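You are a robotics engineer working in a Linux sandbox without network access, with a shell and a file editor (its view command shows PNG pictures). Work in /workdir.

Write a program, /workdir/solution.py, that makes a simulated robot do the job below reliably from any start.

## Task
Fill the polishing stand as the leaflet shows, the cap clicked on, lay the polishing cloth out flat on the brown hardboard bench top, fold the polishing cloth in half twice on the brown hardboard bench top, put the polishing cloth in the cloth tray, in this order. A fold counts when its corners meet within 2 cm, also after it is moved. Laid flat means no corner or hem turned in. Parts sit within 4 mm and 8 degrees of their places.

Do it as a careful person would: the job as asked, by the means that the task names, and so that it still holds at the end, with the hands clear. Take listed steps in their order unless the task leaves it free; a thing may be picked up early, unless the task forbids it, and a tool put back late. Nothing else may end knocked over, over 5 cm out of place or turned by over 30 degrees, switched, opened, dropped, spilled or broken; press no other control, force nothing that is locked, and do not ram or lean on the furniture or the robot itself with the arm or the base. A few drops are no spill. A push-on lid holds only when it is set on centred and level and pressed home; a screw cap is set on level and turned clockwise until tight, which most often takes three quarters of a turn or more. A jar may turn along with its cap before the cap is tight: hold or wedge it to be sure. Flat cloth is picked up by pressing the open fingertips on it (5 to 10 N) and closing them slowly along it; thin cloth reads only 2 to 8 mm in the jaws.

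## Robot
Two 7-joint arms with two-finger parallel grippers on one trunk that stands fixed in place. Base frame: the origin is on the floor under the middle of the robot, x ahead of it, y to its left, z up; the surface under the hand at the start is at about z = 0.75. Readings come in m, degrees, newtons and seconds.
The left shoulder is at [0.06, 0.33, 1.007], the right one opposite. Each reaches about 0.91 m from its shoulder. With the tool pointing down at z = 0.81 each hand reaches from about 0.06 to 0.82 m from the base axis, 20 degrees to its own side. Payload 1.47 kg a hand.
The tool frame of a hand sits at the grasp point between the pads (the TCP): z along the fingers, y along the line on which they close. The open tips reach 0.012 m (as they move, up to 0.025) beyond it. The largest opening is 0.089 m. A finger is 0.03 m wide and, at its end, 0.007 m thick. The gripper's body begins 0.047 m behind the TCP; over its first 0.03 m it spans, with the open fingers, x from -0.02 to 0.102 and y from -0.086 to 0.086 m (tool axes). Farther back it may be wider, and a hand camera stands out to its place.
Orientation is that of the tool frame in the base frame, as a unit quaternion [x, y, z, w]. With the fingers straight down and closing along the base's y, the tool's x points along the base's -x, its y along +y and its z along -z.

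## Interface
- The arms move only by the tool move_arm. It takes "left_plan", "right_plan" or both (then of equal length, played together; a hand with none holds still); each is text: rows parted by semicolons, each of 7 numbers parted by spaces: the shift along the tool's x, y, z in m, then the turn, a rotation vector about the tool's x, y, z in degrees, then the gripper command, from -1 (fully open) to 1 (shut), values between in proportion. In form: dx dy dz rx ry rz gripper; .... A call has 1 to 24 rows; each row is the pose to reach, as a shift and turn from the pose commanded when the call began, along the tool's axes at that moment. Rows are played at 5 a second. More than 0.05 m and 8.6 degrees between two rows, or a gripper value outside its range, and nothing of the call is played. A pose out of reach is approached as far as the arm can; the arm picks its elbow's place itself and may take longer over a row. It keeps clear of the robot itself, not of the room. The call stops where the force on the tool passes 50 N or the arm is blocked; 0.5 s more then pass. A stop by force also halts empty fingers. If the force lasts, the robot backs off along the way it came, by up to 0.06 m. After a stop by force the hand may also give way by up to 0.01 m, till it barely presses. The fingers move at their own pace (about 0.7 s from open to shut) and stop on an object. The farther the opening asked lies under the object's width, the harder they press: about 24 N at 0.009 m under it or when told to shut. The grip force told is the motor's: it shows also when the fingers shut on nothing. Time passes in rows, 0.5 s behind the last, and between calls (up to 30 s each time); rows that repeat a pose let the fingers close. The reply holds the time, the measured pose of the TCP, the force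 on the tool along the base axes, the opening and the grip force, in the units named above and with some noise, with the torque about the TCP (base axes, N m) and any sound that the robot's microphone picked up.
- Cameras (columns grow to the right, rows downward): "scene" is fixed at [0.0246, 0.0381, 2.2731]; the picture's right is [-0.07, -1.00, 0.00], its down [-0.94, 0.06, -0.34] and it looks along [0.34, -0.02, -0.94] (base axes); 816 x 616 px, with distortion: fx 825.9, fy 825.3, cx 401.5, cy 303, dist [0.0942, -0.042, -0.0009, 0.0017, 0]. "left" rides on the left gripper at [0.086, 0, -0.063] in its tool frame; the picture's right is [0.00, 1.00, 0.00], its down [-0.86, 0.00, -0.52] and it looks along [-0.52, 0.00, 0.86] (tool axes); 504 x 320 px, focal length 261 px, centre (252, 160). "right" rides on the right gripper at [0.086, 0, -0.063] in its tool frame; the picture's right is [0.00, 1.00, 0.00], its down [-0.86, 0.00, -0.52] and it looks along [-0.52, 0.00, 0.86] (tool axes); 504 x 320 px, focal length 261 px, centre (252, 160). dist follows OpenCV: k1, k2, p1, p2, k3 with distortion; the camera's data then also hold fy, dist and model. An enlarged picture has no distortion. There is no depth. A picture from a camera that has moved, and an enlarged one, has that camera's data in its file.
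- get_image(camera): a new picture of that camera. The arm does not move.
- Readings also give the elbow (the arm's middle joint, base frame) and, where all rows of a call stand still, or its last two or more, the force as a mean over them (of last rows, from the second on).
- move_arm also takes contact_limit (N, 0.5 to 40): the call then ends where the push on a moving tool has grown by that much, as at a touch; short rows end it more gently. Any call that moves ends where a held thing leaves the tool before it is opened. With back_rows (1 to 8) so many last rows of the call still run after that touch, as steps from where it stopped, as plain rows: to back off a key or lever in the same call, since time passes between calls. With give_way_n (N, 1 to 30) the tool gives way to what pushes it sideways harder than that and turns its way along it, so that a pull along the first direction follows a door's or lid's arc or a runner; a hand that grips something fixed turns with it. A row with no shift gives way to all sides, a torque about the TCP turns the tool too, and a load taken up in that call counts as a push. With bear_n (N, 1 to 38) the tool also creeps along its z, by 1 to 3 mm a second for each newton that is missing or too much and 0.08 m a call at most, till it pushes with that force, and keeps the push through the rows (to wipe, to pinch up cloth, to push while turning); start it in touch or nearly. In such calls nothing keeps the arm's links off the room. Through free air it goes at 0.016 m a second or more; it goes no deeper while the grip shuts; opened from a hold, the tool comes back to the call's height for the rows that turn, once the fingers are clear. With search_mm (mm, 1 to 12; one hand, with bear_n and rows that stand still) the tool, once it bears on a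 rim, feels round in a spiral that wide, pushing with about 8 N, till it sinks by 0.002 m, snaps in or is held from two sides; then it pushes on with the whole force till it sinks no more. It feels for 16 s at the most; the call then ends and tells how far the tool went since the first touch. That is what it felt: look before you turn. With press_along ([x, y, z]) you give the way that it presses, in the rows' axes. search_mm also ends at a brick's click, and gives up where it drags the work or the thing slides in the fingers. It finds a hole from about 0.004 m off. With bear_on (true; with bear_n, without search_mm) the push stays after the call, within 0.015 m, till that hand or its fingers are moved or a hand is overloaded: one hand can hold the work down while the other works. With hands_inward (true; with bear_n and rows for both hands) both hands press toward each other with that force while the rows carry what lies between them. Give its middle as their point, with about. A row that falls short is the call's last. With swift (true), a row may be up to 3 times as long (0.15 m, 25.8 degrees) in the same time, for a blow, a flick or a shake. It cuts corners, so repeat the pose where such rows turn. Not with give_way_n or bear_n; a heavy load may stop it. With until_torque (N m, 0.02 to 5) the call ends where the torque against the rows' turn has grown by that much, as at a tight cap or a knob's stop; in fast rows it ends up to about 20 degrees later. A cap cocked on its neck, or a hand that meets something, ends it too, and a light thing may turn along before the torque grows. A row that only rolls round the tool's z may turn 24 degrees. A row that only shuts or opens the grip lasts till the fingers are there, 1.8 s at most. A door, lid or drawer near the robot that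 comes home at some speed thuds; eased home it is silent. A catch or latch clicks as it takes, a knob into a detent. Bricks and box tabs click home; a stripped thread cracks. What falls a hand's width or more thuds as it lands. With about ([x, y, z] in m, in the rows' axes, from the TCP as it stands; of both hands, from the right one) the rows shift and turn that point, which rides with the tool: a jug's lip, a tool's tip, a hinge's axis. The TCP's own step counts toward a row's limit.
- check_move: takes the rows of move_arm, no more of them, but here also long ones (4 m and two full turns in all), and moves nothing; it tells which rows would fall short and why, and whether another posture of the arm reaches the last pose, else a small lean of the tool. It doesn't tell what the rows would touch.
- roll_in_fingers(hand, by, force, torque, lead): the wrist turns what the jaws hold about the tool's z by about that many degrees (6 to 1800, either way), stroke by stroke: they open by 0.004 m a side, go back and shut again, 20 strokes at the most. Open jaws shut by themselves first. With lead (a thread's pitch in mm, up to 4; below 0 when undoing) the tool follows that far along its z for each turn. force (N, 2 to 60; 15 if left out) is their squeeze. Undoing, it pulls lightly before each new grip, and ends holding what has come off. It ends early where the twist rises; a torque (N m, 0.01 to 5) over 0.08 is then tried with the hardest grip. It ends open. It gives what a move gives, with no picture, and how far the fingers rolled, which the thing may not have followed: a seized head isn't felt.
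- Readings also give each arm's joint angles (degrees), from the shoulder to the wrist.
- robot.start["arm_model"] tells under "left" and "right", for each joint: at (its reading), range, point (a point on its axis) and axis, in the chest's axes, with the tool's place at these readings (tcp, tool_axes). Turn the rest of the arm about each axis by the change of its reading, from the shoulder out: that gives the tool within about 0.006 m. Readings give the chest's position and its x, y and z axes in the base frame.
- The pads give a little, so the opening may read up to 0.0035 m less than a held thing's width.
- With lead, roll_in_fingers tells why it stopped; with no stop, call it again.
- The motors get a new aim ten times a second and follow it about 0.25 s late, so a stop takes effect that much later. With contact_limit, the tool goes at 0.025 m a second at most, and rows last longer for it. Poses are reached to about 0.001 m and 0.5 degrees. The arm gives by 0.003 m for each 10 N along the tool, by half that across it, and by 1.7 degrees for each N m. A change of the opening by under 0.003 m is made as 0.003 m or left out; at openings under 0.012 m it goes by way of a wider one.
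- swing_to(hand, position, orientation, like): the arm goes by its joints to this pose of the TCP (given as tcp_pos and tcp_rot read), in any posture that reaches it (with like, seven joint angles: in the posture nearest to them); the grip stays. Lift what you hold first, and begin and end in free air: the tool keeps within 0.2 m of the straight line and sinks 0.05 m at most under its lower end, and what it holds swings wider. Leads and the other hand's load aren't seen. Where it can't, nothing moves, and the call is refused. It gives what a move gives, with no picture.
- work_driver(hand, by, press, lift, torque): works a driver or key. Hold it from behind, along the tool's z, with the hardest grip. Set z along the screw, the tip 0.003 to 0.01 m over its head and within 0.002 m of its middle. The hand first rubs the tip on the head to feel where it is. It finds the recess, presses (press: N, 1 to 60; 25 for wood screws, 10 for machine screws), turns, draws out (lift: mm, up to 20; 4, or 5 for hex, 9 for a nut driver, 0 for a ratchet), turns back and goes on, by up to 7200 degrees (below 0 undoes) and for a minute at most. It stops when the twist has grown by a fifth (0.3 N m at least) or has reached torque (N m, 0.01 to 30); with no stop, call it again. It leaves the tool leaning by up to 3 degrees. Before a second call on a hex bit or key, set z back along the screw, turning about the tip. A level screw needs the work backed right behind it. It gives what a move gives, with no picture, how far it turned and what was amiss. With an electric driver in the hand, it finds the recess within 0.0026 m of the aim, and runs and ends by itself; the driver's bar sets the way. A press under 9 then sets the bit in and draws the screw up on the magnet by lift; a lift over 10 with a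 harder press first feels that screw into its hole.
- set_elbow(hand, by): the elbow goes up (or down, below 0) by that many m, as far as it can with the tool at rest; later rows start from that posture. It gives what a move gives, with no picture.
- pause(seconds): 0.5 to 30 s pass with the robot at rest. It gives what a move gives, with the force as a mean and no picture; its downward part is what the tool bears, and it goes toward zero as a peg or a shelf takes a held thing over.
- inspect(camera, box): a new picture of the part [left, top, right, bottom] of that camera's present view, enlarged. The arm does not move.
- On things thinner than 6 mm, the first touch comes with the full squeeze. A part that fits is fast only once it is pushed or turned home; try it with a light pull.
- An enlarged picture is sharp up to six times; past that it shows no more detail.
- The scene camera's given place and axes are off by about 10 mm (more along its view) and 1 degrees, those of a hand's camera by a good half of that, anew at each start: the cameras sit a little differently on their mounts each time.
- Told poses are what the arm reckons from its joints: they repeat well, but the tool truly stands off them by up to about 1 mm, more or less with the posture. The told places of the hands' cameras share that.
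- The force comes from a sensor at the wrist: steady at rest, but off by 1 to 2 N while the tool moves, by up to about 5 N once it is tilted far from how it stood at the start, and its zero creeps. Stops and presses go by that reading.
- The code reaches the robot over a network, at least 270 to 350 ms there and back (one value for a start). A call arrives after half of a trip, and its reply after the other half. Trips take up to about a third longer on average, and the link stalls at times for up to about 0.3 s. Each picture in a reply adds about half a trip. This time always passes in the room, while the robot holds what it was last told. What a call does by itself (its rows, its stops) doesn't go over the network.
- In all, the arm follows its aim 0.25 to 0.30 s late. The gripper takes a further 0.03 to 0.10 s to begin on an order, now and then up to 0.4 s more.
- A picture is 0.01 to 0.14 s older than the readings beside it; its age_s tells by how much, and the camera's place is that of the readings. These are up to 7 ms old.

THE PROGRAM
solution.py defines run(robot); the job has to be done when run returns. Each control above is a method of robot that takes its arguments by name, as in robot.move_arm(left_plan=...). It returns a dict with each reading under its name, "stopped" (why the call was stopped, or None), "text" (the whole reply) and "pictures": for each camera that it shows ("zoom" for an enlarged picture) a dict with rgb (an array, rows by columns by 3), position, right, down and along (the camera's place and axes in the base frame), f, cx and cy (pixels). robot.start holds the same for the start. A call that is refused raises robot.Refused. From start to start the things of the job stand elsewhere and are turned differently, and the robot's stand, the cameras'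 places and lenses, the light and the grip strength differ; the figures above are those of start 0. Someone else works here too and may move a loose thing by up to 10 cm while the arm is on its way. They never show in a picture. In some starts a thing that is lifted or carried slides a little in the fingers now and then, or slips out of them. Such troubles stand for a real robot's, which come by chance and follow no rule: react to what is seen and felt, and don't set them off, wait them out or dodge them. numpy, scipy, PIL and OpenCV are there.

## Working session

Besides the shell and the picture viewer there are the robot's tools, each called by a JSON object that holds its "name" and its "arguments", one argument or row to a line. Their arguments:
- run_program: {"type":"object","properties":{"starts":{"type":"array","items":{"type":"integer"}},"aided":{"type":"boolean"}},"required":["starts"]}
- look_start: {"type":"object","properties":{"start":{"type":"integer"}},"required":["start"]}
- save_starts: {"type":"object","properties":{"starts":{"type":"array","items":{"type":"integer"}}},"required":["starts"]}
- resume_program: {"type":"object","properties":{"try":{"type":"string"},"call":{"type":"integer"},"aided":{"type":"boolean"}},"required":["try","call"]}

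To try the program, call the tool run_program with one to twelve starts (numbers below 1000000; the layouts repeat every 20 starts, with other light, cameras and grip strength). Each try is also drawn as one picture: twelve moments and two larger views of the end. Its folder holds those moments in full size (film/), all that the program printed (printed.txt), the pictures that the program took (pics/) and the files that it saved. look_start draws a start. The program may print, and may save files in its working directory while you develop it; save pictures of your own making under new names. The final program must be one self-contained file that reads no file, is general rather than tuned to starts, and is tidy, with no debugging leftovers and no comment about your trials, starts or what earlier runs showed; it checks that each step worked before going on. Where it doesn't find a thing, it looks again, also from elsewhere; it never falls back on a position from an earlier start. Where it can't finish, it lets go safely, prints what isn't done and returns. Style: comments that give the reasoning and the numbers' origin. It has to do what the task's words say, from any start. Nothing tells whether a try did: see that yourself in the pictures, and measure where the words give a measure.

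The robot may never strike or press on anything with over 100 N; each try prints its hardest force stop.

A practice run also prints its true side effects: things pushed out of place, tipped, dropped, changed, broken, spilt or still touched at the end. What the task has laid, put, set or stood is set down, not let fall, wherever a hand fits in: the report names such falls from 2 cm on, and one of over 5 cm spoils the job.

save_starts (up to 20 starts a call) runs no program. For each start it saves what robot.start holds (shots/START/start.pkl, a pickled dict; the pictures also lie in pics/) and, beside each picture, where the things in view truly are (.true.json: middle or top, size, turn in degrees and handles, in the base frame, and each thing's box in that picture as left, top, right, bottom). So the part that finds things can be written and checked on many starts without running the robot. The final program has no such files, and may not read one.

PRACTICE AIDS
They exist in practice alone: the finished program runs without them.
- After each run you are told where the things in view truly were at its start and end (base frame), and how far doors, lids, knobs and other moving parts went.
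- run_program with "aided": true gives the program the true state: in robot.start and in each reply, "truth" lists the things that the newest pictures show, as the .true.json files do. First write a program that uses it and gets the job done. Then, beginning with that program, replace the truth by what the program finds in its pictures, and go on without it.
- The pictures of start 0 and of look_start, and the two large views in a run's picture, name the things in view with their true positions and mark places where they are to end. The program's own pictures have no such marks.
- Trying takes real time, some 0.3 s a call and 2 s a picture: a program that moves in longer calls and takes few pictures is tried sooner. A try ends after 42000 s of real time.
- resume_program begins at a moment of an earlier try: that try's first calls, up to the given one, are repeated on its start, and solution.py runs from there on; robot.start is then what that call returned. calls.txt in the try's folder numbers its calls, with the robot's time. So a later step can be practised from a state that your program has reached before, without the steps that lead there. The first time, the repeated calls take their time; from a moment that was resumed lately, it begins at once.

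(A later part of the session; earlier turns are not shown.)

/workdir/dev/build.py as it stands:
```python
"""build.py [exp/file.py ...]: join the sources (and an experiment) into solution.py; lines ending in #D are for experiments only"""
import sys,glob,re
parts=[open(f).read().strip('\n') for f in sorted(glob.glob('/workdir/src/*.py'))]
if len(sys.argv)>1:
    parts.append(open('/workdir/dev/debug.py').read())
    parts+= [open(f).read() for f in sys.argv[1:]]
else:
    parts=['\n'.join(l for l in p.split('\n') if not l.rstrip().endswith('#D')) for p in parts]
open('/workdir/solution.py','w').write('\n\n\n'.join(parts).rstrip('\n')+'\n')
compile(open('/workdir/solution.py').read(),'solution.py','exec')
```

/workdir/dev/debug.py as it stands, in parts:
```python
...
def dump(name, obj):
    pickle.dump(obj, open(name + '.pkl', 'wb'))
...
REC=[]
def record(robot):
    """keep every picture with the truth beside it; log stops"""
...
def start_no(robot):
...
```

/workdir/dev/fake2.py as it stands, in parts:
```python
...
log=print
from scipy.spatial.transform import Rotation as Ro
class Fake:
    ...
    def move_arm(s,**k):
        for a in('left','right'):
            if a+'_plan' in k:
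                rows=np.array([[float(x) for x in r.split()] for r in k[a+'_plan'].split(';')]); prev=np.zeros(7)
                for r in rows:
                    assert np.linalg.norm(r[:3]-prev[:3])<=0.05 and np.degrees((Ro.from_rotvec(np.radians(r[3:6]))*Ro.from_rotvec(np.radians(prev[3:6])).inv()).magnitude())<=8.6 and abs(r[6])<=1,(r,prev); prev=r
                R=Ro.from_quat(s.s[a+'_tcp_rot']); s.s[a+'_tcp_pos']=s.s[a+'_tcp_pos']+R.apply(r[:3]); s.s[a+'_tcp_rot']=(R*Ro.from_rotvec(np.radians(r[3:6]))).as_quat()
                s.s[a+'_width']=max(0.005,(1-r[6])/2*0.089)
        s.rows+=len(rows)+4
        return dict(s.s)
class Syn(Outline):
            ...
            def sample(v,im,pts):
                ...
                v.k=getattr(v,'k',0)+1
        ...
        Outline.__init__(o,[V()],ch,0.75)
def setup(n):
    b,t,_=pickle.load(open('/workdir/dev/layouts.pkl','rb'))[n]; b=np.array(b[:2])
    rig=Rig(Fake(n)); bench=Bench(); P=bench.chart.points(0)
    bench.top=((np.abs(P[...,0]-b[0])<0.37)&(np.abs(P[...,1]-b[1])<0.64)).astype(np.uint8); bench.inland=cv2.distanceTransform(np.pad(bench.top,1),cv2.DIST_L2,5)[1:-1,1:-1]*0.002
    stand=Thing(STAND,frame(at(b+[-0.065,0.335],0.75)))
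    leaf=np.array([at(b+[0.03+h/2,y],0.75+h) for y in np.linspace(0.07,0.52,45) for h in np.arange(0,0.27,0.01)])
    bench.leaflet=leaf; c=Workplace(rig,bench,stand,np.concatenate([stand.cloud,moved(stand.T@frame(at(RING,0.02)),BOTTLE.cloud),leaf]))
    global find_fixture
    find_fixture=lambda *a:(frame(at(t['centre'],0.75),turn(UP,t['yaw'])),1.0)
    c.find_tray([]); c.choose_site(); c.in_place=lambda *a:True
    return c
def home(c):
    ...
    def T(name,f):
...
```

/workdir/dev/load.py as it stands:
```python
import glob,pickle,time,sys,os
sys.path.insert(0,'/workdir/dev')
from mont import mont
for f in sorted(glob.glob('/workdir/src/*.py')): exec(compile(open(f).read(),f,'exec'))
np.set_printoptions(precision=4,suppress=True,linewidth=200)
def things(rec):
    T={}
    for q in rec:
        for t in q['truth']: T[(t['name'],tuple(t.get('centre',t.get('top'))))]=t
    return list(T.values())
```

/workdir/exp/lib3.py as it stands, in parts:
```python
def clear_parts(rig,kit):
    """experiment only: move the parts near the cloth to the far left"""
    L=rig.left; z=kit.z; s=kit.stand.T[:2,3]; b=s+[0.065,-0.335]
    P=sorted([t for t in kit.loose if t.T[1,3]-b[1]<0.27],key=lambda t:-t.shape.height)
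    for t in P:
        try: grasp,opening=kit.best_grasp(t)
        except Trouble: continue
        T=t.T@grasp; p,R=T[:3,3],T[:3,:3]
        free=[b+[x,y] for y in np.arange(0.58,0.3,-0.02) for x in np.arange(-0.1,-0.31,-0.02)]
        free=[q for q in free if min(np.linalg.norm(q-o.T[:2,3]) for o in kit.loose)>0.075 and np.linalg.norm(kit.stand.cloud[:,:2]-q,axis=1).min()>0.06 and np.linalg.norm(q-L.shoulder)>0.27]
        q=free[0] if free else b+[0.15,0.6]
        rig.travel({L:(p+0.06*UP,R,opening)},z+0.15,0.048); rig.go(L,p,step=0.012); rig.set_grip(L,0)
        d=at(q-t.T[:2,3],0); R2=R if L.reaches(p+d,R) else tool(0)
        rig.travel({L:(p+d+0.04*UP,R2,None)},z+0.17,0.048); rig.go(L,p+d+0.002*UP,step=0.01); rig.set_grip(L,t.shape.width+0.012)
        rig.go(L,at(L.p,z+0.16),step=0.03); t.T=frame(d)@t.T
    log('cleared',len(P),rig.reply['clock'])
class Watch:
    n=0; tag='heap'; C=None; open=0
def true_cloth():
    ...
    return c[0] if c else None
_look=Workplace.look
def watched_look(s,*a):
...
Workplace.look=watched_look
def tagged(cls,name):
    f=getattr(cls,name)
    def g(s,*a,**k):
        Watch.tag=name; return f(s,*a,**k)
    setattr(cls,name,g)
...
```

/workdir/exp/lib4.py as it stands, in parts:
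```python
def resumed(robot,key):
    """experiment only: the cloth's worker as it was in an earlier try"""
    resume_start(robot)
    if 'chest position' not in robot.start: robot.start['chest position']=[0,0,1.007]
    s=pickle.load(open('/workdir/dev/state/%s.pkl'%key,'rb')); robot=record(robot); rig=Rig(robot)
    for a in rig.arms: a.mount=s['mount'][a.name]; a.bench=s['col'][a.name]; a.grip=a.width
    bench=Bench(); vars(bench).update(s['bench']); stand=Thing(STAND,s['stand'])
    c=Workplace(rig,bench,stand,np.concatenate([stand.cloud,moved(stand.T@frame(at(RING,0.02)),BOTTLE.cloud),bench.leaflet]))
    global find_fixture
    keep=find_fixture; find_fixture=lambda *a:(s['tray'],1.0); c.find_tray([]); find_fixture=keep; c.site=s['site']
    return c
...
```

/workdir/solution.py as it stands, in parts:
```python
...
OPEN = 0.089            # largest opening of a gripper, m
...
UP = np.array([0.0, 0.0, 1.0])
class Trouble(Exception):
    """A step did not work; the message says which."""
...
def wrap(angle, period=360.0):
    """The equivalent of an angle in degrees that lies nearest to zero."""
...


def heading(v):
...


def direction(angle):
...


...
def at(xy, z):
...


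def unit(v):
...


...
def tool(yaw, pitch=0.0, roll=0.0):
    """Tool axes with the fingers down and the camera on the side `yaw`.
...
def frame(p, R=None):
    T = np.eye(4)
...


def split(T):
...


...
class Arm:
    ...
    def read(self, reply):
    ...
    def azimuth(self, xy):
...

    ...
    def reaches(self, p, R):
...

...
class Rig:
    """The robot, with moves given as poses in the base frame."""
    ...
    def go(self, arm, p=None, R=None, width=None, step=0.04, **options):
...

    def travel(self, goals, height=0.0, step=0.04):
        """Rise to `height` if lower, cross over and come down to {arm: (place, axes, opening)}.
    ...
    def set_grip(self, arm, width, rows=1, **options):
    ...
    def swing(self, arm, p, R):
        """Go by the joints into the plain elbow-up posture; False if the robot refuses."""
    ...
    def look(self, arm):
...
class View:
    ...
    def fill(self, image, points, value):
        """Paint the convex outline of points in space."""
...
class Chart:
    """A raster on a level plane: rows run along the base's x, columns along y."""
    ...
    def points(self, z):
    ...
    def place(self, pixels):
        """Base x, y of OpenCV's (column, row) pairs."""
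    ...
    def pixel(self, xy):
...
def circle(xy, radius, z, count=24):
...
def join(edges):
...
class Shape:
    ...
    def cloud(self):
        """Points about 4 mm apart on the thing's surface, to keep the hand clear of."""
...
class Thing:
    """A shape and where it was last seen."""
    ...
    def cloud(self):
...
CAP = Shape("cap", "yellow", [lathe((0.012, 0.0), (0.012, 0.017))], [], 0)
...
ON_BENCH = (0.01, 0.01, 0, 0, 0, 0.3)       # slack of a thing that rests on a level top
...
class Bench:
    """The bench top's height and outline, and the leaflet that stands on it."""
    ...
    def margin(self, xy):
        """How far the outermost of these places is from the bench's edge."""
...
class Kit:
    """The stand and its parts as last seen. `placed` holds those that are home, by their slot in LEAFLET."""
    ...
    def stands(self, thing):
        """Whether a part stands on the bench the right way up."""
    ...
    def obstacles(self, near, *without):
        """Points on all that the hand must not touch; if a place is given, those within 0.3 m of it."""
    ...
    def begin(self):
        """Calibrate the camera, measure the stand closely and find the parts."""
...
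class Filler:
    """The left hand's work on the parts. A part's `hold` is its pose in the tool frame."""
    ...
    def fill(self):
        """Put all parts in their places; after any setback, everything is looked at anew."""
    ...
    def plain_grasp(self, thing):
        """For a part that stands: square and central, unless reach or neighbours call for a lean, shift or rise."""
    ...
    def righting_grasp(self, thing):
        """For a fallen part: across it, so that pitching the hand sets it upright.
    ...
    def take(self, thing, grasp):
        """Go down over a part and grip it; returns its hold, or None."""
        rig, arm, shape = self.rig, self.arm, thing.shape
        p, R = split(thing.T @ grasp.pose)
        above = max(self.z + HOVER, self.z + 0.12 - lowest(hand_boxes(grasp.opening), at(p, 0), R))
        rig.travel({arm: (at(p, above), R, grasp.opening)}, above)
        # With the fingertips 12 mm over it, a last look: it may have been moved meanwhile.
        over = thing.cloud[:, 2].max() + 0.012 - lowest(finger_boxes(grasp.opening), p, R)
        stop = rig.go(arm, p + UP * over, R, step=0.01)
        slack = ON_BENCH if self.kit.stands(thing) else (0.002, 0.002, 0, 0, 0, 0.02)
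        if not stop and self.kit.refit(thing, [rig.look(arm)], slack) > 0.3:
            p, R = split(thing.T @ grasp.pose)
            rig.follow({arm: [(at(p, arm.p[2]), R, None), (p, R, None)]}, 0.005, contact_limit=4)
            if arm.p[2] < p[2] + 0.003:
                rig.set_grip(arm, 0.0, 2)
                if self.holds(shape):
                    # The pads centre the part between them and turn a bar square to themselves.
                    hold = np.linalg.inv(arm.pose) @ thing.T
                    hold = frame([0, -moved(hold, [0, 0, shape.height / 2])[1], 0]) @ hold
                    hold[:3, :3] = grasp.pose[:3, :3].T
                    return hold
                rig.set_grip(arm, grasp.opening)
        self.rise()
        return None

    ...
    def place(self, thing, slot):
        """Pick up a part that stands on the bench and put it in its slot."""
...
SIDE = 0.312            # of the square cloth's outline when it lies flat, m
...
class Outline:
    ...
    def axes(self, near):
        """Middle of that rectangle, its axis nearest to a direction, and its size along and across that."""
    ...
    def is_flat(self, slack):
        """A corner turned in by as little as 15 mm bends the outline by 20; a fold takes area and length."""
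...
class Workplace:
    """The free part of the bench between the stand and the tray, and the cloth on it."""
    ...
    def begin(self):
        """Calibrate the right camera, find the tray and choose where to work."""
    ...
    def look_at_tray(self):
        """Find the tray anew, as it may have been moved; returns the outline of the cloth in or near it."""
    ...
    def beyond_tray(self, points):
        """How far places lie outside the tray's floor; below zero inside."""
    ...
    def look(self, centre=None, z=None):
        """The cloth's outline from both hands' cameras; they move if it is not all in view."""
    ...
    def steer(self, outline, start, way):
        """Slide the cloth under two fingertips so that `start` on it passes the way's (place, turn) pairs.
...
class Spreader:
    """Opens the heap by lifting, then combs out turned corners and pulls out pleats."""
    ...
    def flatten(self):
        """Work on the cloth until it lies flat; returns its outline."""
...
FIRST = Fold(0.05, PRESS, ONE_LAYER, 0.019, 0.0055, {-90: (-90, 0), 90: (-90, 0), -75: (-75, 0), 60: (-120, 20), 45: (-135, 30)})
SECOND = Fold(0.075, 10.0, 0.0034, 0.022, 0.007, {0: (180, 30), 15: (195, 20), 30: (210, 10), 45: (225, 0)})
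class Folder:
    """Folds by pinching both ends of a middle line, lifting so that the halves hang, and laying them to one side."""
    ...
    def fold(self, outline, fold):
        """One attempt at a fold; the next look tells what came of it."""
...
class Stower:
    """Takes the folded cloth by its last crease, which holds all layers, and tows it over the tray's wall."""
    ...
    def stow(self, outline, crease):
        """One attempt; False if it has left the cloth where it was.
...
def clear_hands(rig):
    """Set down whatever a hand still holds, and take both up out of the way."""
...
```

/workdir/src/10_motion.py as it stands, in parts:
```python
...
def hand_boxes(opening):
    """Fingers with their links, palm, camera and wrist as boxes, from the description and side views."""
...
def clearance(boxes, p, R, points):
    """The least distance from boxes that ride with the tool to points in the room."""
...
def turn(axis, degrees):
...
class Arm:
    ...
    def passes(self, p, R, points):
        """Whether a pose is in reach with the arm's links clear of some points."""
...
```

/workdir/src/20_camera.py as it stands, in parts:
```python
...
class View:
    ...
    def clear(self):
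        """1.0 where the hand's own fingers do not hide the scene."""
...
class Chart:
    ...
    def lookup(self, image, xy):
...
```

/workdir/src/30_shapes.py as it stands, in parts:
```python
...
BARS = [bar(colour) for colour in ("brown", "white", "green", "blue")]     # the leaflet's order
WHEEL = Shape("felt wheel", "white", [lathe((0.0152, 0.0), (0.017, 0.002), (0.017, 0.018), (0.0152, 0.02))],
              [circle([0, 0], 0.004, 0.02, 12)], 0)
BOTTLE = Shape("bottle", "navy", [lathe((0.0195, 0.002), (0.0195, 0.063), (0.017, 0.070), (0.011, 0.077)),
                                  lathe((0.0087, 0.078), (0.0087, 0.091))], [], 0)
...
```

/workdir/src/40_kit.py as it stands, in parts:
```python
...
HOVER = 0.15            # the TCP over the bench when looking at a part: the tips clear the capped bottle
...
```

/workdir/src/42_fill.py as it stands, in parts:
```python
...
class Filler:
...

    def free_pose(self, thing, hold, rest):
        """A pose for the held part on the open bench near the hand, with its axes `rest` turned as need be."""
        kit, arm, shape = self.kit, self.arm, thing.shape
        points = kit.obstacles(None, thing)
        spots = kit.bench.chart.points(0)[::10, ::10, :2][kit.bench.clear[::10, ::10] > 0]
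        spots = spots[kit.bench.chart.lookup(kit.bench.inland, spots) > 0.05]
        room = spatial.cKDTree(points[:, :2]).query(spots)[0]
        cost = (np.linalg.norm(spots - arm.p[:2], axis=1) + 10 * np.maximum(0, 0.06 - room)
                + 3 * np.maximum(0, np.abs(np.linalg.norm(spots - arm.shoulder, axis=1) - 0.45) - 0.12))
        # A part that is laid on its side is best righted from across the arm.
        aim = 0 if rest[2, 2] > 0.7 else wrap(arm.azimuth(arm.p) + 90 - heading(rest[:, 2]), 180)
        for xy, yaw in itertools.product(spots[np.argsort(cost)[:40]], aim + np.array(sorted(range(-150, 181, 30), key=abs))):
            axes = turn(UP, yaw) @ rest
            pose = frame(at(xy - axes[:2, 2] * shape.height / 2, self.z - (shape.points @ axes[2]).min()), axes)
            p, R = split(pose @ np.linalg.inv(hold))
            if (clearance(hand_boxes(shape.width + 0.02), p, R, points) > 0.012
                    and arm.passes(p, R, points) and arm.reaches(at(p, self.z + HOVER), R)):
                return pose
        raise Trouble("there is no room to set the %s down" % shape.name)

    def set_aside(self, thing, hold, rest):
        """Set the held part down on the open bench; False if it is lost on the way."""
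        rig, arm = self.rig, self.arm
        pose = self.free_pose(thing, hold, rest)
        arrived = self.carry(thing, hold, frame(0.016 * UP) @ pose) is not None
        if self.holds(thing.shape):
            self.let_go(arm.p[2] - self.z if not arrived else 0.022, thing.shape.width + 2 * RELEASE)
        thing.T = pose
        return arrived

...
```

```bash
cd /workdir && python3 - <<'P'
s=open('exp/lib3.py').read()
a=s.index('def clear_parts'); b=s.index('class Watch')
s=s[:a]+'''def clear_parts(rig,kit):
    """experiment only: move the parts near the cloth to the far left"""
    L=rig.left; z=kit.z; s=kit.stand.T[:2,3]; b=s+[0.065,-0.335]; filler=Filler(kit)
    P=sorted([t for t in kit.loose if t.T[1,3]-b[1]<0.27],key=lambda t:-t.shape.height)
    for t in P:
        g=filler.plain_grasp(t) if kit.stands(t) else filler.righting_grasp(t)
        if g is None: continue
        p,R=split(t.T@g.pose); opening=g.opening
        free=[b+[x,y] for y in np.arange(0.58,0.3,-0.02) for x in np.arange(-0.1,-0.31,-0.02)]
        free=[q for q in free if min(np.linalg.norm(q-o.T[:2,3]) for o in kit.loose)>0.075 and np.linalg.norm(kit.stand.cloud[:,:2]-q,axis=1).min()>0.06 and np.linalg.norm(q-L.shoulder)>0.27]
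        q=free[0] if free else b+[0.15,0.6]
        rig.travel({L:(p+0.06*UP,R,opening)},z+0.15,0.048); rig.go(L,p,step=0.01); rig.set_grip(L,0)
        d=at(q-t.T[:2,3],0); R2=R if L.reaches(p+d,R) else tool(0)
        rig.travel({L:(p+d+0.04*UP,R2,None)},z+0.17,0.048); rig.go(L,p+d+0.002*UP,step=0.008); rig.set_grip(L,t.shape.width+0.012)
        rig.go(L,at(L.p,z+0.16),step=0.03); t.T=frame(d)@t.T
    log('cleared',len(P),rig.reply['clock'])
'''+s[b:]
a=s.index('_look=Workplace.look'); b=s.index('def tagged')
s=s[:a]+'''def watch(s,o):
    REC[-1]['tag']=Watch.tag; REC[-1]['site']=s.site; REC[-1]['z']=s.z; Watch.n+=1; c=true_cloth()
    ch=Chart(o.middle-0.23,o.middle+0.23,0.001); v=o.views[-1]; pts=ch.points(s.z+0.002)
    im=v.sample(v.rgb,pts)[...,::-1].copy()
    cv2.polylines(im,[ch.pixel(o.points).round().astype(np.int32)],True,(255,0,0),1)
    F=lambda a:' '.join('%.0f'%(1000*x) for x in a)
    if o.share>0.05:
        for k in o.corners: cv2.circle(im,tuple(ch.pixel(k.xy).astype(int).tolist()),7,(0,0,255),2 if k.flaw<1.6 else 1)
        log('LOOK',Watch.tag,'t=%.0f n=%d r=%.0f'%(s.rig.reply['clock'],s.rig.robot.n,(time.time()-T0)/60),'area %.3f'%(o.area/SIDE**2),'sides',F(o.sides),'diag',F(o.diagonals),'box',F(o.axes(X)[2:]),'wav',F([o.waviness]),'whole',o.whole,'flat',o.is_flat(0.007),'flaws',*['%.1f'%k.flaw for k in o.corners if k.flaw<3])
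    if c:
        C=np.array(c['own_corners']); Watch.C=C; D=lambda i,j:np.linalg.norm(C[i]-C[j]); Watch.open=c['lies_open']
        for q in C: cv2.circle(im,tuple(ch.pixel(q).astype(int).tolist()),3,(0,160,0),-1)
        log('  TRUE open',c['lies_open'],'top %.0f'%(1000*c['top_z']-750),'sides',F([D(i,(i+1)%4) for i in range(4)]),'diag',F([D(0,2),D(1,3)]),'at',((C-at(o.middle,0.75))*1000).round().astype(int).tolist())
    cv2.imwrite('top_%02d_%s.png'%(Watch.n,Watch.tag),im[::-1,::-1]); dump('rec',REC); Watch.tag='again'
    return o
T0=time.time()
_look=Workplace.look; _lat=Workplace.look_at_tray
Workplace.look=lambda s,*a:watch(s,_look(s,*a))
def watched_tray(s):
    o=_lat(s)
    if Watch.tag=='stow': watch(s,o); log('  beyond tray %.1f'%(1000*s.beyond_tray(o.points).max()))
    return o
Workplace.look_at_tray=watched_tray
'''+s[b:]
open('exp/lib3.py','w').write(s)
P
cat > exp/w1.py <<'P'
class Late(Exception): pass
class Limit: minutes=60
_play=Rig.play
def timed_play(s,*a,**k):
    if time.time()-T0>60*Limit.minutes: raise Late()
    return _play(s,*a,**k)
Rig.play=timed_play
def true_parts(tag):
    seen={}
    for q in REC[-10:]:
        for t in q['truth']:
            if any(w in t['name'] for w in('bar','wheel','bottle','cap')): seen[t['name']]=t
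    log('  TRUTH',tag,[{k:v for k,v in t.items() if k not in('box','size')} for t in seen.values()])
def sabotage(kind,share):
    """drop one part on its way"""
    low=Filler.low_way; left=[1]
    def low_way(s,thing,hold,p,R):
        rows=low(s,thing,hold,p,R)
        if left and kind in thing.shape.name:
            left.pop(); k=max(2,int(share*len(rows))); log('  SABOTAGE',thing.shape.name,k,len(rows),rows[k-1][0])
            rows=rows[:k]+[(a,b,thing.shape.width+0.012) for a,b,_ in rows[k:k+3]]
        return rows
    Filler.low_way=low_way
def topple(rig,kit,name):
    t=next(t for t in kit.loose if name in t.shape.name); L=rig.left; pts=kit.obstacles(None,t); xy=t.T[:2,3]
    def free(a):
        line=np.linspace(xy-0.04*direction(a),xy+0.11*direction(a),12)
        return min(spatial.cKDTree(pts[:,:2]).query(line)[0].min(),kit.bench.margin(line))
    a=max(range(0,360,15),key=free); d=direction(a); R=tool(L.azimuth(xy)+wrap(a-L.azimuth(xy),180)); h=kit.z+t.shape.height*0.85+0.025
    log('  TOPPLE',name,a,free(a))
    rig.travel({L:(at(xy-0.045*d,kit.z+0.16),R,0.0)},kit.z+0.16); rig.go(L,at(xy-0.045*d,h),step=0.01); rig.go(L,at(xy+0.012*d,h),step=0.008); rig.go(L,at(xy,kit.z+0.16),step=0.02)
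def square_up(place,o,toward,now,site=None):
    by=wrap(toward-now); site=place.site if site is None else site
    Watch.tag='turn'; log('  turn by %.0f'%by)
    ok=place.steer(o,o.middle,[(o.middle+(site-o.middle)*s,by*s) for s in(0.25,0.5,0.75,1)])
    return place.look(),ok
def cloth_job(place,v):
    sp,fo=Spreader(place),Folder(place)
    if v==2: FIRST.lays={0:(180,0)}; SECOND.lays={0:(180,0)}
    elif v==1: SECOND.lays={0:(180,90),15:(195,60),30:(210,30),45:(225,0)}
    for attempt in range(3):
        o=sp.flatten()
        fo.fold(o,FIRST); o=place.look()
        if o.is_flat(0.011): fo.fold(o,FIRST); o=place.look()
        if not 0.44<o.share<0.62: continue
        if v==2:
            _,u,_,_=o.axes(fo.crease); o,ok=square_up(place,o,90 if attempt%2 else -90,heading(u))
        for k in range(3):
            fo.fold(o,SECOND); o=place.look()
            if o.share<0.44: break
        if o.share>0.34: continue
        crease=o.axes(fo.crease)[1]
        if v==2:
            o,ok=square_up(place,o,heading(place.tray.T[:2,3]-place.site),heading(crease))
            if ok: crease=unit(place.tray.T[:2,3]-place.site)
        for k in range(3):
            if Stower(place).stow(o,crease):
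                place.look_at_tray(); return
            o=place.look()
def run(robot):
    import traceback
    n=start_no(robot); robot=record(robot); rig,bench=Rig(robot),Bench()
    try:
        rig.swing(rig.right,at(rig.right.shoulder+[0.29,-0.02],1.1),tool(0))
        kit=Kit(rig,bench); kit.begin()
        try:
            if n==0: topple(rig,kit,'white bar')
            if n==4: topple(rig,kit,'bottle')
            if n==5:
                c=next(t for t in kit.loose if t.shape is CAP); c.T=c.upended
            if n in SAB: sabotage(*SAB[n])
            _s=Kit.survey
            def survey(s,turned):
                log('SURVEY t=%.0f'%rig.reply['clock']); _s(s,turned); true_parts('survey')
            Kit.survey=survey
            Filler(kit).fill(); log('FILLED t=%.0f r=%.0f'%(rig.reply['clock'],(time.time()-T0)/60))
        except Exception:
            log(traceback.format_exc()); Limit.minutes=75
            rig.set_grip(rig.left,min(OPEN,rig.left.width+0.02)); rig.go(rig.left,at(rig.left.p,0.95),step=0.02); clear_parts(rig,kit)
        dump('rec',REC); Limit.minutes=130
        kit.cloth=np.zeros((0,3)); place=Workplace(rig,bench,kit.stand,kit.obstacles(None)); place.begin()
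        cloth_job(place,VAR[n])
    except Exception:
        log(traceback.format_exc())
    Limit.minutes=999; clear_hands(rig)
    log('end',rig.reply['clock'],'cpu %.0f real %.0f'%(time.process_time(),(time.time()-T0)/60)); dump('rec',REC)
SAB={1:('green',0.8),2:('wheel',0.5),3:('wheel',0.8),6:('cap',0.8),7:('bottle',0.8),10:('blue',0.4)}
VAR={0:2,1:1,2:2,3:1,4:1,5:2,6:2,7:2,8:2,9:2,10:1,11:2}
P
python3 dev/build.py exp/lib3.py exp/lib4.py exp/w1.py && cat > /tmp/smoke.py <<'P'
"""whole program with a kinematic robot and made-up perception"""
import sys,os,pickle,numpy as np,time
os.chdir('/tmp'); n=int(sys.argv[1])
src=open('/workdir/solution.py').read(); exec(compile(src,'solution.py','exec'))
f2=open('/workdir/dev/fake2.py').read(); exec(f2[f2.index('from scipy.spatial.transform import Rotation as Ro'):f2.index('def setup')])
rec=pickle.load(open('/workdir/runs/009_start%d/rec.pkl'%n,'rb'))
class F(Fake):
    held=None
    def move_arm(s,**k):
        r=Fake.move_arm(s,**k); r['clock']=s.s['clock']=s.rows*0.2
        if s.s['left_width']<0.006 and s.held: r['left_width']=s.s['left_width']=s.held
        if 'contact_limit' in k: r['stopped']='touch'
        if 'bear_n' in k and k['bear_n']>30: r['heard']='snap'
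        return r
    def swing_to(s,hand,position,orientation,like): s.s[hand+'_tcp_pos']=np.array(position); s.s[hand+'_tcp_rot']=orientation; return dict(s.s)
    def get_image(s,camera):
        R=Ro.from_quat(s.s[camera+'_tcp_rot']); c=s.s[camera+'_tcp_pos']+R.apply([0.086,0,-0.063]); al=R.apply([-0.52,0,0.86])
        q=min([q for q in rec if q['arm']==camera][:10] or rec[:10],key=lambda q:np.linalg.norm(c+0.15*al-q['pic']['position']-0.15*np.array(q['pic']['along']))+0.5*np.linalg.norm(c-q['pic']['position']))
        return dict(pictures={camera:q['pic']},truth=q['truth'],clock=0,text='')
rb=F(n)
_take=Filler.take
def take(s,t,g): rb.held=t.shape.width; return _take(s,t,g)
Filler.take=take
_refit=Kit.refit
def refit(s,t,v,slack=ON_BENCH):
    _refit(s,Thing(t.shape,t.T.copy()),v,slack); return 0.8 if t in s.loose or t in KN else 0.0
KN=[]
_cs=Kit.check_stand
def cs(s): KN[:]=s.placed.values(); return _cs(s)
Kit.check_stand=cs; Kit.refit=refit
_ex=Kit.examine
def ex(s,t): T=t.T.copy(); _ex(s,t); t.T=T; return True
Kit.examine=ex; Kit.gapes=lambda *a:False
_mh=Filler.measure_hold
Filler.measure_hold=lambda s,sh,h,v,sl:(_mh(s,sh,h,v,sl),h)[1]
def stop(*a): raise Trouble('smoke end')
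Workplace.search_tray=stop
run(rb); print(open('log.txt').read()[-int(sys.argv[2]):])
P
ls runs | grep 009 | head -3; time python3 /tmp/smoke.py 5 9000 | grep -v "refit\|  base\|  hold\|  down" | cut -c1-170
```

```text
009_start0
009_start1
009_start10
40 [0. 0. 0.]
  righting room 0.0132 pitch -60
  carried None 0.024 [0.4762 0.3716 0.7951]
== right cap 311.6
  examined cap [0.4774 0.3845 0.7525] 0.09 tilt 93
  held 0.0240 [0. 0. 0.]
  righting room 0.0132 pitch -60
  carried None 0.024 [0.4762 0.3716 0.7951]
== right cap 343.20000000000005
  examined cap [0.4774 0.3845 0.7525] 0.09 tilt 93
  held 0.0240 [0. 0. 0.]
  righting room 0.0132 pitch -60
  carried None 0.024 [0.4762 0.3716 0.7951]
== right cap 374.8
  examined cap [0.4774 0.3845 0.7525] 0.09 tilt 93
  held 0.0240 [0. 0. 0.]
  righting room 0.0132 pitch -60
  carried None 0.024 [0.4762 0.3716 0.7951]
== right cap 406.40000000000003
  examined cap [0.4774 0.3845 0.7525] 0.09 tilt 93
  held 0.0240 [0. 0. 0.]
  righting room 0.0132 pitch -60
  carried None 0.024 [0.4762 0.3716 0.7951]
== right cap 438.0
  examined cap [0.4774 0.3845 0.7525] 0.09 tilt 93
  held 0.0240 [0. 0. 0.]
  righting room 0.0132 pitch -60
  carried None 0.024 [0.4762 0.3716 0.7951]
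== right cap 469.6
  examined cap [0.4774 0.3845 0.7525] 0.09 tilt 93
  held 0.0240 [0. 0. 0.]
  righting room 0.0132 pitch -60
  carried None 0.024 [0.4762 0.3716 0.7951]
== right cap 501.20000000000005
  examined cap [0.4774 0.3845 0.7525] 0.09 tilt 93
  held 0.0240 [0. 0. 0.]
  righting room 0.0132 pitch -60
  carried None 0.024 [0.4762 0.3716 0.7951]
== right cap 532.8000000000001
  examined cap [0.4774 0.3845 0.7525] 0.09 tilt 93
  held 0.0240 [0. 0. 0.]
  righting room 0.0132 pitch -60
  carried None 0.024 [0.4762 0.3716 0.7951]
== right cap 564.4
  examined cap [0.4774 0.3845 0.7525] 0.09 tilt 93
  held 0.0240 [0. 0. 0.]
  righting room 0.0132 pitch -60
  carried None 0.024 [0.4762 0.3716 0.7951]
== right cap 596.0
  examined cap [0.4774 0.3845 0.7525] 0.09 tilt 93
  held 0.0240 [0. 0. 0.]
  righting room 0.0132 pitch -60
  carried None 0.024 [0.4762 0.3716 0.7951]
== right cap 627.6
  examined cap [0.4774 0.3845 0.7525] 0.09 tilt 93
  held 0.0240 [0. 0. 0.]
  righting room 0.0132 pitch -60
  carried None 0.024 [0.4762 0.3716 0.7951]
== right cap 659.2
  examined cap [0.4774 0.3845 0.7525] 0.09 tilt 93
  held 0.0240 [0. 0. 0.]
  righting room 0.0132 pitch -60
  carried None 0.024 [0.4762 0.3716 0.7951]
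== right cap 690.8000000000001
  examined cap [0.4774 0.3845 0.7525] 0.09 tilt 93
  held 0.0240 [0. 0. 0.]
  righting room 0.0132 pitch -60
  carried None 0.024 [0.4762 0.3716 0.7951]
== right cap 722.4000000000001
  examined cap [0.4774 0.3845 0.7525] 0.09 tilt 93
  held 0.0240 [0. 0. 0.]
  righting room 0.0132 pitch -60
  carried None 0.024 [0.4762 0.3716 0.7951]
== right cap 754.0
  examined cap [0.4774 0.3845 0.7525] 0.09 tilt 93
  held 0.0240 [0. 0. 0.]
  righting room 0.0132 pitch -60
  carried None 0.024 [0.4762 0.3716 0.7951]
== right cap 785.6
  examined cap [0.4774 0.3845 0.7525] 0.09 tilt 93
  held 0.0240 [0. 0. 0.]
  righting room 0.0132 pitch -60
  carried None 0.024 [0.4762 0.3716 0.7951]
== right cap 817.2
  examined cap [0.4774 0.3845 0.7525] 0.09 tilt 93
  held 0.0240 [0. 0. 0.]
  righting room 0.0132 pitch -60
  carried None 0.024 [0.4762 0.3716 0.7951]
== right cap 848.8000000000001
  examined cap [0.4774 0.3845 0.7525] 0.09 tilt 93
  held 0.0240 [0. 0. 0.]
  righting room 0.0132 pitch -60
  carried None 0.024 [0.4762 0.3716 0.7951]
== right cap 880.4000000000001
  examined cap [0.4774 0.3845 0.7525] 0.09 tilt 93
  held 0.0240 [0. 0. 0.]
  righting room 0.0132 pitch -60
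  carried None 0.024 [0.4762 0.3716 0.7951]
== right cap 912.0
  examined cap [0.4774 0.3845 0.7525] 0.09 tilt 93
  held 0.0240 [0. 0. 0.]
  righting room 0.0132 pitch -60
  carried None 0.024 [0.4762 0.3716 0.7951]
== right cap 943.6
  examined cap [0.4774 0.3845 0.7525] 0.09 tilt 93
  held 0.0240 [0. 0. 0.]
  righting room 0.0132 pitch -60
  carried None 0.024 [0.4762 0.3716 0.7951]
== right cap 975.2
  examined cap [0.4775 0.3845 0.7527] 0.10 tilt 93
  held 0.0240 [0. 0. 0.]
  righting room 0.0132 pitch -60
  carried None 0.024 [0.4762 0.3716 0.7951]
== right cap 1006.8000000000001
  examined cap [0.4774 0.3845 0.7525] 0.09 tilt 93
  held 0.0240 [0. 0. 0.]
  righting room 0.0132 pitch -60
  carried None 0.024 [0.4762 0.3716 0.7951]
== right cap 1038.4
  examined cap [0.4774 0.3845 0.7525] 0.09 tilt 93
  held 0.0240 [0. 0. 0.]
  righting room 0.0132 pitch -60
  carried None 0.024 [0.4762 0.3716 0.7951]
== right cap 1070.0
  examined cap [0.4774 0.3845 0.7525] 0.09 tilt 93
  held 0.0240 [0. 0. 0.]
  righting room 0.0132 pitch -60
  carried None 0.024 [0.4762 0.3716 0.7951]
== right cap 1101.6000000000001
  examined cap [0.4774 0.3845 0.7525] 0.09 tilt 93
  held 0.0240 [0. 0. 0.]
  righting room 0.0132 pitch -60
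  carried None 0.024 [0.4762 0.3716 0.7951]
== right cap 1133.2
  examined cap [0.4774 0.3845 0.7525] 0.09 tilt 93
  held 0.0240 [0. 0. 0.]
  righting room 0.0132 pitch -60
  carried None 0.024 [0.4762 0.3716 0.7951]
== right cap 1164.8
  examined cap [0.4774 0.3845 0.7525] 0.09 tilt 93
  held 0.0240 [0. 0. 0.]
  righting room 0.0132 pitch -60
  carried None 0.024 [0.4762 0.3716 0.7951]
== right cap 1196.4
  examined cap [0.4774 0.3845 0.7525] 0.09 tilt 93
  held 0.0240 [0. 0. 0.]
  righting room 0.0132 pitch -60
  carried None 0.024 [0.4762 0.3716 0.7951]
== right cap 1228.0
  examined cap [0.4774 0.3845 0.7525] 0.09 tilt 93
  held 0.0240 [0. 0. 0.]
  righting room 0.0132 pitch -60
  carried None 0.024 [0.4762 0.3716 0.7951]
== right cap 1259.6000000000001
  examined cap [0.4775 0.3845 0.7527] 0.10 tilt 93
  held 0.0240 [0. 0. 0.]
  righting room 0.0132 pitch -60
  carried None 0.024 [0.4762 0.3716 0.7951]
Traceback (most recent call last):
  File "solution.py", line 2892, in run
  File "solution.py", line 1353, in fill
Trouble: the brown bar is not home

cleared 4 1356.4
Traceback (most recent call last):
  File "solution.py", line 2897, in run
  File "solution.py", line 2015, in begin
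  File "/tmp/smoke.py", line 36, in stop
    def stop(*a): raise Trouble('smoke end')
                  ^^^^^^^^^^^^^^^^^^^^^^^^^^
Trouble: smoke end

end 1365.8000000000002 cpu 106 real 2

real	1m45.242s
user	1m45.503s
sys	0m0.753s
```

```bash
cd /workdir && cat > /tmp/d4.py <<'P'
import sys
exec(open('/workdir/dev/fake2.py').read().split("if __name__")[0])
c=setup(5); kit=Kit(c.rig,c.bench); kit.stand=c.stand; f=Filler(kit)
for shape in (CAP,WHEEL,BARS[0],BOTTLE):
  for up in (True,False):
    t=Thing(shape,frame([0.45,0.25,0.75]))
    if up: t.T=t.upended
    else: t.T=frame([0.45,0.25,0.75+shape.width/2],turn(UP,20)@turn([0,1,0],90))
    kit.loose=[t]; home(c)
    for k in range(3):
        g=f.righting_grasp(t)
        if g is None: print(shape.name,'none'); break
        p,R=split(t.T@g.pose); c.rig.travel({f.arm:(p,R,0.03)}); hold=np.linalg.inv(g.pose)
        if g.rest[2,2]<-0.7: hold=Thing(shape,hold).upended
        rest=turn(UP,heading(g.rest[:,0])) if abs(g.rest[2,2])>0.7 else g.rest
        t0=t.tilt; t.T=f.free_pose(t,hold,rest); R2=(t.T@np.linalg.inv(hold))[:3,:3]
        print(shape.name,'tilt %.0f -> %.0f'%(t0,t.tilt),'pitch %.0f -> %.0f'%(math.degrees(math.asin(R[2,0])),math.degrees(math.asin(R2[2,0]))),'cost %.4f room %.4f'%(g.cost,g.room),t.middle,kit.stands(t))
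        if kit.stands(t): break
P
python3 /tmp/d4.py
```

```text
tray [ 0.486 -0.284] -73.0 1.0
site [0.495 0.04 ] [0.   0.03] -0.42937766790823123
cap tilt 180 -> 90 pitch -30 -> 60 cost 0.0070 room 0.0329 [0.44  0.26  0.762] False
cap tilt 90 -> 0 pitch 60 -> -30 cost -0.0053 room 0.0204 [0.44   0.28   0.7585] True
cap tilt 90 -> 90 pitch 15 -> 15 cost 0.0025 room 0.0405 [0.46  0.26  0.762] False
cap tilt 90 -> 0 pitch -30 -> 60 cost -0.0050 room 0.0119 [0.46   0.28   0.7585] True
felt wheel tilt 180 -> 0 pitch 0 -> 0 cost -0.0093 room 0.0364 [0.44 0.24 0.76] True
felt wheel tilt 90 -> 0 pitch -30 -> 60 cost -0.0091 room 0.0467 [0.44 0.24 0.76] True
brown bar tilt 180 -> 0 pitch 15 -> 15 cost -0.0107 room 0.0589 [0.44 0.26 0.78] True
brown bar tilt 90 -> 0 pitch -30 -> 60 cost -0.0106 room 0.0276 [0.46 0.26 0.78] True
bottle tilt 180 -> 90 pitch -30 -> 60 cost 0.0013 room 0.0532 [0.46   0.26   0.7695] False
bottle tilt 90 -> 0 pitch -30 -> 60 cost -0.0107 room 0.0147 [0.46   0.26   0.7935] False
bottle tilt 0 -> 0 pitch 15 -> 15 cost -0.0107 room 0.0385 [0.46   0.26   0.7935] False
bottle tilt 90 -> 90 pitch 15 -> 15 cost 0.0013 room 0.0184 [0.46   0.26   0.7695] False
bottle tilt 90 -> 0 pitch -30 -> 60 cost -0.0107 room 0.0150 [0.46   0.26   0.7935] False
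bottle tilt 0 -> 0 pitch 15 -> 15 cost -0.0107 room 0.0353 [0.46   0.26   0.7935] False
```

```bash
cd /workdir && python3 - <<'P'
def sub(f,a,b):
    s=open(f).read(); assert s.count(a)==1,(f,a); open(f,'w').write(s.replace(a,b))
sub('src/42_fill.py','self.z - (shape.points @ axes[2]).min()), axes)','self.z - (shape.points @ axes[2]).min(initial=0)), axes)')
P
python3 dev/build.py exp/lib3.py exp/lib4.py exp/w1.py; sed -e 's/^def stop/_sa=Filler.set_aside\ndef sa(s,t,h,rest):\n    t0=t.tilt; r=_sa(s,t,h,rest); log("SA",t0,t.tilt,t.T[:3,3],t.T[:3,2],r); CN.append(1)\n    if len(CN)>3: raise Trouble("x")\n    return r\nCN=[]\nFiller.set_aside=sa\ndef stop/' /tmp/smoke.py > /tmp/smoke2.py; python3 /tmp/smoke2.py 5 3000 | grep -v "refit\|  base\|  hold\|  down" | cut -c1-170
```

```text
calibrate [-0.0013 -0.0019  0.0061  0.0122  0.0081  0.0013] 0.75019587214629 255
stand [0.5859 0.3449 0.7502] -0.0021237990692392896 0.9053363708887868
calibrate [-0.0018 -0.0022  0.0058  0.0114  0.0087  0.0011] 0.7506434127264419 449
stand [0.5856 0.3452 0.7506] -0.05496855433074055 0.8726632954821754
leaflet [ 0.7   -0.02   0.728  0.4  ]
  found white bar [0.464  0.5479 0.7806] 0.95 tilt 0
  found cap [0.4895 0.396  0.7591] 0.92 tilt 0
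  found felt wheel [0.386  0.1547 0.7606] 0.92 tilt 0
  found blue bar [0.3411 0.375  0.7806] 0.92 tilt 0
  found felt wheel [0.391  0.2193 0.7606] 0.89 tilt 0
  found felt wheel [0.458  0.311  0.7606] 0.87 tilt 0
  found green bar [0.5824 0.1982 0.7806] 0.87 tilt 0
  found brown bar [0.4762 0.1358 0.7806] 0.84 tilt 0
  found bottle [0.417  0.4195 0.7961] 0.83 tilt 0
  found felt wheel [0.3147 0.4547 0.7606] 0.83 tilt 0
== right cap 29.8
  examined cap [0.4888 0.396  0.7574] 0.99 tilt 176
  held 0.0240 [0. 0. 0.]
  righting room 0.0053 pitch -60
  carried None 0.024 [0.4719 0.3612 0.7958]
SA 180.0 89.99999999999999 [0.4766 0.3722 0.7626] [0.3957 0.9184 0.    ] True
== right cap 62.800000000000004
  examined cap [0.4789 0.387  0.7632] 0.09 tilt 85
  held 0.0240 [0. 0. 0.]
  righting room 0.0131 pitch -60
  carried None 0.024 [0.4762 0.3716 0.7951]
SA 89.99999999999999 89.99999999999999 [0.4765 0.3723 0.7626] [0.4113 0.9115 0.    ] True
== right cap 90.4
  examined cap [0.4785 0.3856 0.7604] 0.08 tilt 85
  held 0.0240 [0. 0. 0.]
  righting room 0.0132 pitch -60
  carried None 0.024 [0.4762 0.3716 0.7951]
SA 89.99999999999999 89.99999999999999 [0.4765 0.3723 0.7626] [0.4111 0.9116 0.    ] True
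== right cap 122.0
  examined cap [0.4774 0.3845 0.7525] 0.09 tilt 93
  held 0.0240 [0. 0. 0.]
  righting room 0.0132 pitch -60
  carried None 0.024 [0.4762 0.3716 0.7951]
SA 89.99999999999999 89.99999999999999 [0.4765 0.3723 0.7626] [0.4111 0.9116 0.    ] True
Traceback (most recent call last):
  File "solution.py", line 2892, in run
  File "solution.py", line 1341, in fill
  File "solution.py", line 1367, in step
  File "solution.py", line 1583, in stand_up
  File "/tmp/smoke2.py", line 39, in sa
    if len(CN)>3: raise Trouble("x")
                  ^^^^^^^^^^^^^^^^^^
Trouble: x

cleared 4 219.0
Traceback (most recent call last):
  File "solution.py", line 2897, in run
  File "solution.py", line 2015, in begin
  File "/tmp/smoke2.py", line 43, in stop
    def stop(*a): raise Trouble('smoke end')
                  ^^^^^^^^^^^^^^^^^^^^^^^^^^
Trouble: smoke end

end 228.4 cpu 22 real 0
```

```bash
cd /workdir && python3 - <<'P'
def sub(f,a,b):
    s=open(f).read(); assert s.count(a)==1,(f,a); open(f,'w').write(s.replace(a,b))
s=open('src/42_fill.py').read()
a=s.index('    def free_pose'); b=s.index('    def set_aside')
s=s[:a]+'''    def free_pose(self, thing, hold, rest):
        """A pose for the held part on the open bench near the hand, with its axes `rest` turned as need be."""
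        kit, arm, shape = self.kit, self.arm, thing.shape
        points = kit.obstacles(None, thing)
        spots = kit.bench.chart.points(0)[::10, ::10, :2][kit.bench.clear[::10, ::10] > 0]
        spots = spots[kit.bench.chart.lookup(kit.bench.inland, spots) > 0.05]
        # A part that is laid on its side needs room for the pitched hand, and is best righted from across the arm.
        upright = rest[2, 2] > 0.7
        aim = 0 if upright else wrap(arm.azimuth(arm.p) + 90 - heading(rest[:, 2]), 180)
        crowding = np.maximum(0, (0.06 if upright else 0.1) - spatial.cKDTree(points[:, :2]).query(spots)[0])
        cost = (np.linalg.norm(spots - arm.p[:2], axis=1) + 10 * crowding
                + 3 * np.maximum(0, np.abs(np.linalg.norm(spots - arm.shoulder, axis=1) - 0.45) - 0.12))
        for xy, yaw in itertools.product(spots[np.argsort(cost)[:40]], sorted(range(-150, 181, 30), key=abs)):
            axes = turn(UP, aim + yaw) @ rest
            pose = frame(at(xy - axes[:2, 2] * shape.height / 2, self.z - (shape.points @ axes[2]).min(initial=0)), axes)
            p, R = split(pose @ np.linalg.inv(hold))
            if (clearance(hand_boxes(shape.width + 0.02), p, R, points) > 0.012
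                    and arm.passes(p, R, points) and arm.reaches(at(p, self.z + HOVER), R)):
                thing.T = pose
                grasp = None if upright else self.righting_grasp(thing)
                if upright or grasp and abs(grasp.rest[2, 2]) > 0.7:
                    return pose
        raise Trouble("there is no room to set the %s down" % shape.name)

'''+s[b:]
open('src/42_fill.py','w').write(s)
sub('src/42_fill.py','''        thing.T = pose
        return arrived''','''        return arrived''')
P
python3 dev/build.py exp/lib3.py exp/lib4.py exp/w1.py; time python3 /tmp/smoke2.py 5 9000 | grep -v "refit\|  base\|  hold\|  down\|found\|  check\|  held" | cut -c1-170 | tail -62
```

```text
calibrate [-0.0013 -0.0019  0.0061  0.0122  0.0081  0.0013] 0.75019587214629 255
stand [0.5859 0.3449 0.7502] -0.0021237990692392896 0.9053363708887868
calibrate [-0.0018 -0.0022  0.0058  0.0114  0.0087  0.0011] 0.7506434127264419 449
stand [0.5856 0.3452 0.7506] -0.05496855433074055 0.8726632954821754
leaflet [ 0.7   -0.02   0.728  0.4  ]
== right cap 29.8
  examined cap [0.4888 0.396  0.7574] 0.99 tilt 176
  righting room 0.0053 pitch -60
  carried None 0.024 [0.5881 0.5988 0.7958]
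SA 180.0 89.99999999999999 [0.5834 0.5878 0.7626] [-0.3957 -0.9184  0.    ] True
== right cap 59.2
  examined cap [0.58   0.58   0.7626] 0.00 tilt 90
  righting room 0.0079 pitch -60
  carried None 0.024 [0.5865 0.5751 0.7943]
SA 89.99999999999999 0.0 [0.58   0.56   0.7506] [0. 0. 1.] True
== brown bar 0 93.60000000000001
  carried None 0.0246 [0.6177 0.4352 0.8495]
  inserted over -0.0070 [0. 0. 0.] True
== white bar 1 120.80000000000001
  carried None 0.0246 [0.6174 0.3935 0.8495]
  inserted over -0.0070 [0. 0. 0.] True
== green bar 2 143.20000000000002
  carried None 0.0246 [0.6174 0.3515 0.8495]
  inserted over -0.0070 [0. 0. 0.] True
== blue bar 3 169.20000000000002
  carried None 0.0246 [0.6174 0.3095 0.8495]
  inserted over -0.0070 [0. 0. 0.] True
== felt wheel 4 194.8
  carried None 0.034 [0.5519 0.4266 0.8311]
  inserted over -0.0070 [0. 0. 0.] True
== felt wheel 5 222.60000000000002
  carried None 0.034 [0.5512 0.3724 0.8311]
  inserted over -0.0070 [0. 0. 0.] True
== felt wheel 6 246.0
  carried None 0.034 [0.5512 0.3184 0.8311]
  inserted over -0.0070 [0. 0. 0.] True
== felt wheel 7 266.8
  carried None 0.034 [0.5511 0.2639 0.8311]
  inserted over -0.0070 [0. 0. 0.] True
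== bottle 8 292.0
  carried None 0.039 [0.6158 0.2617 0.8536]
  inserted over -0.0070 [0. 0. 0.] True
== cap 9 314.8
  carried None 0.024 [0.6159 0.2616 0.8926]
  inserted over -0.0070 [0. 0. 0.] True
  cap touch 0.0958432702945593 [0. 0. 0.]
  cap snapped True proud -6.7
stand [0.5856 0.3454 0.7506] 0.06134060105307577 0.9283739113693475
FILLED t=364 r=0
Traceback (most recent call last):
  File "solution.py", line 2900, in run
  File "solution.py", line 2018, in begin
  File "/tmp/smoke2.py", line 43, in stop
    def stop(*a): raise Trouble('smoke end')
                  ^^^^^^^^^^^^^^^^^^^^^^^^^^
Trouble: smoke end

end 373.8 cpu 30 real 0

real	0m29.401s
user	0m29.827s
sys	0m0.628s
```

```bash
cd /workdir && cat > /tmp/d5.py <<'P'
import sys
exec(open('/workdir/dev/fake2.py').read().split("if __name__")[0])
L=[]; log=lambda *a:L.append(' '.join(str(x) for x in a))
for n in map(int,sys.argv[1:]):
    c=setup(n); out=[]
    def sq(o,by):
        home(c); L.clear(); ok=c.steer(o,o.middle,[(o.middle+(c.site-o.middle)*s,by*s) for s in(0.25,0.5,0.75,1)]); return L[0][:70]
    print(n,sq(Syn(c.site,0.078,0.156,0),90),'|',sq(Syn(c.site,0.078,0.156,0),-90),'|',sq(Syn(c.site,0.078,0.078,0),wrap(heading(c.tray.T[:2,3]-c.site)-180)))
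    home(c); print('   stow',Stower(c).stow(Syn(c.site,0.078,0.078,0),-Y))
P
for n in 0 2 5 6 7 8 9 11; do echo $n; done | xargs -P 2 -n 1 python3 /tmp/d5.py | grep -v "^tray\|^site" | cut -c1-230
```

```text
2   steer by 90 angle -30 half 0.09 [-30. -30.] [ 0.    -0.035] |   steer by -90 angle 30 half 0.09 [30. 30.] [0.    0.035] |   no way to steer
   stow True
0   steer by 90 angle -30 half 0.09 [-30. -30.] [ 0.    -0.035] |   steer by -90 angle 30 half 0.09 [30. 30.] [0.    0.035] |   no way to steer
   stow True
5   steer by 90 angle -30 half 0.09 [-30. -30.] [ 0.    -0.035] |   steer by -90 angle 30 half 0.09 [30. 30.] [0.    0.035] |   no way to steer
   stow True
6   steer by 90 angle -30 half 0.09 [-30. -30.] [ 0.    -0.035] |   no way to steer |   no way to steer
   stow True
7   steer by 90 angle -30 half 0.09 [-30. -30.] [ 0.    -0.035] |   steer by -90 angle 30 half 0.09 [30. 30.] [0.    0.035] |   no way to steer
   stow True
9   steer by 90 angle -30 half 0.09 [-30. -30.] [ 0.    -0.035] |   steer by -90 angle 30 half 0.09 [30. 30.] [0. 0.] |   no way to steer
   stow True
8   steer by 90 angle -30 half 0.09 [-30. -30.] [ 0.    -0.035] |   no way to steer |   no way to steer
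   stow True
11   steer by 90 angle -30 half 0.09 [-30. -30.] [ 0.    -0.035] |   steer by -90 angle 30 half 0.09 [30. 30.] [0.    0.035] |   no way to steer
   stow True
```

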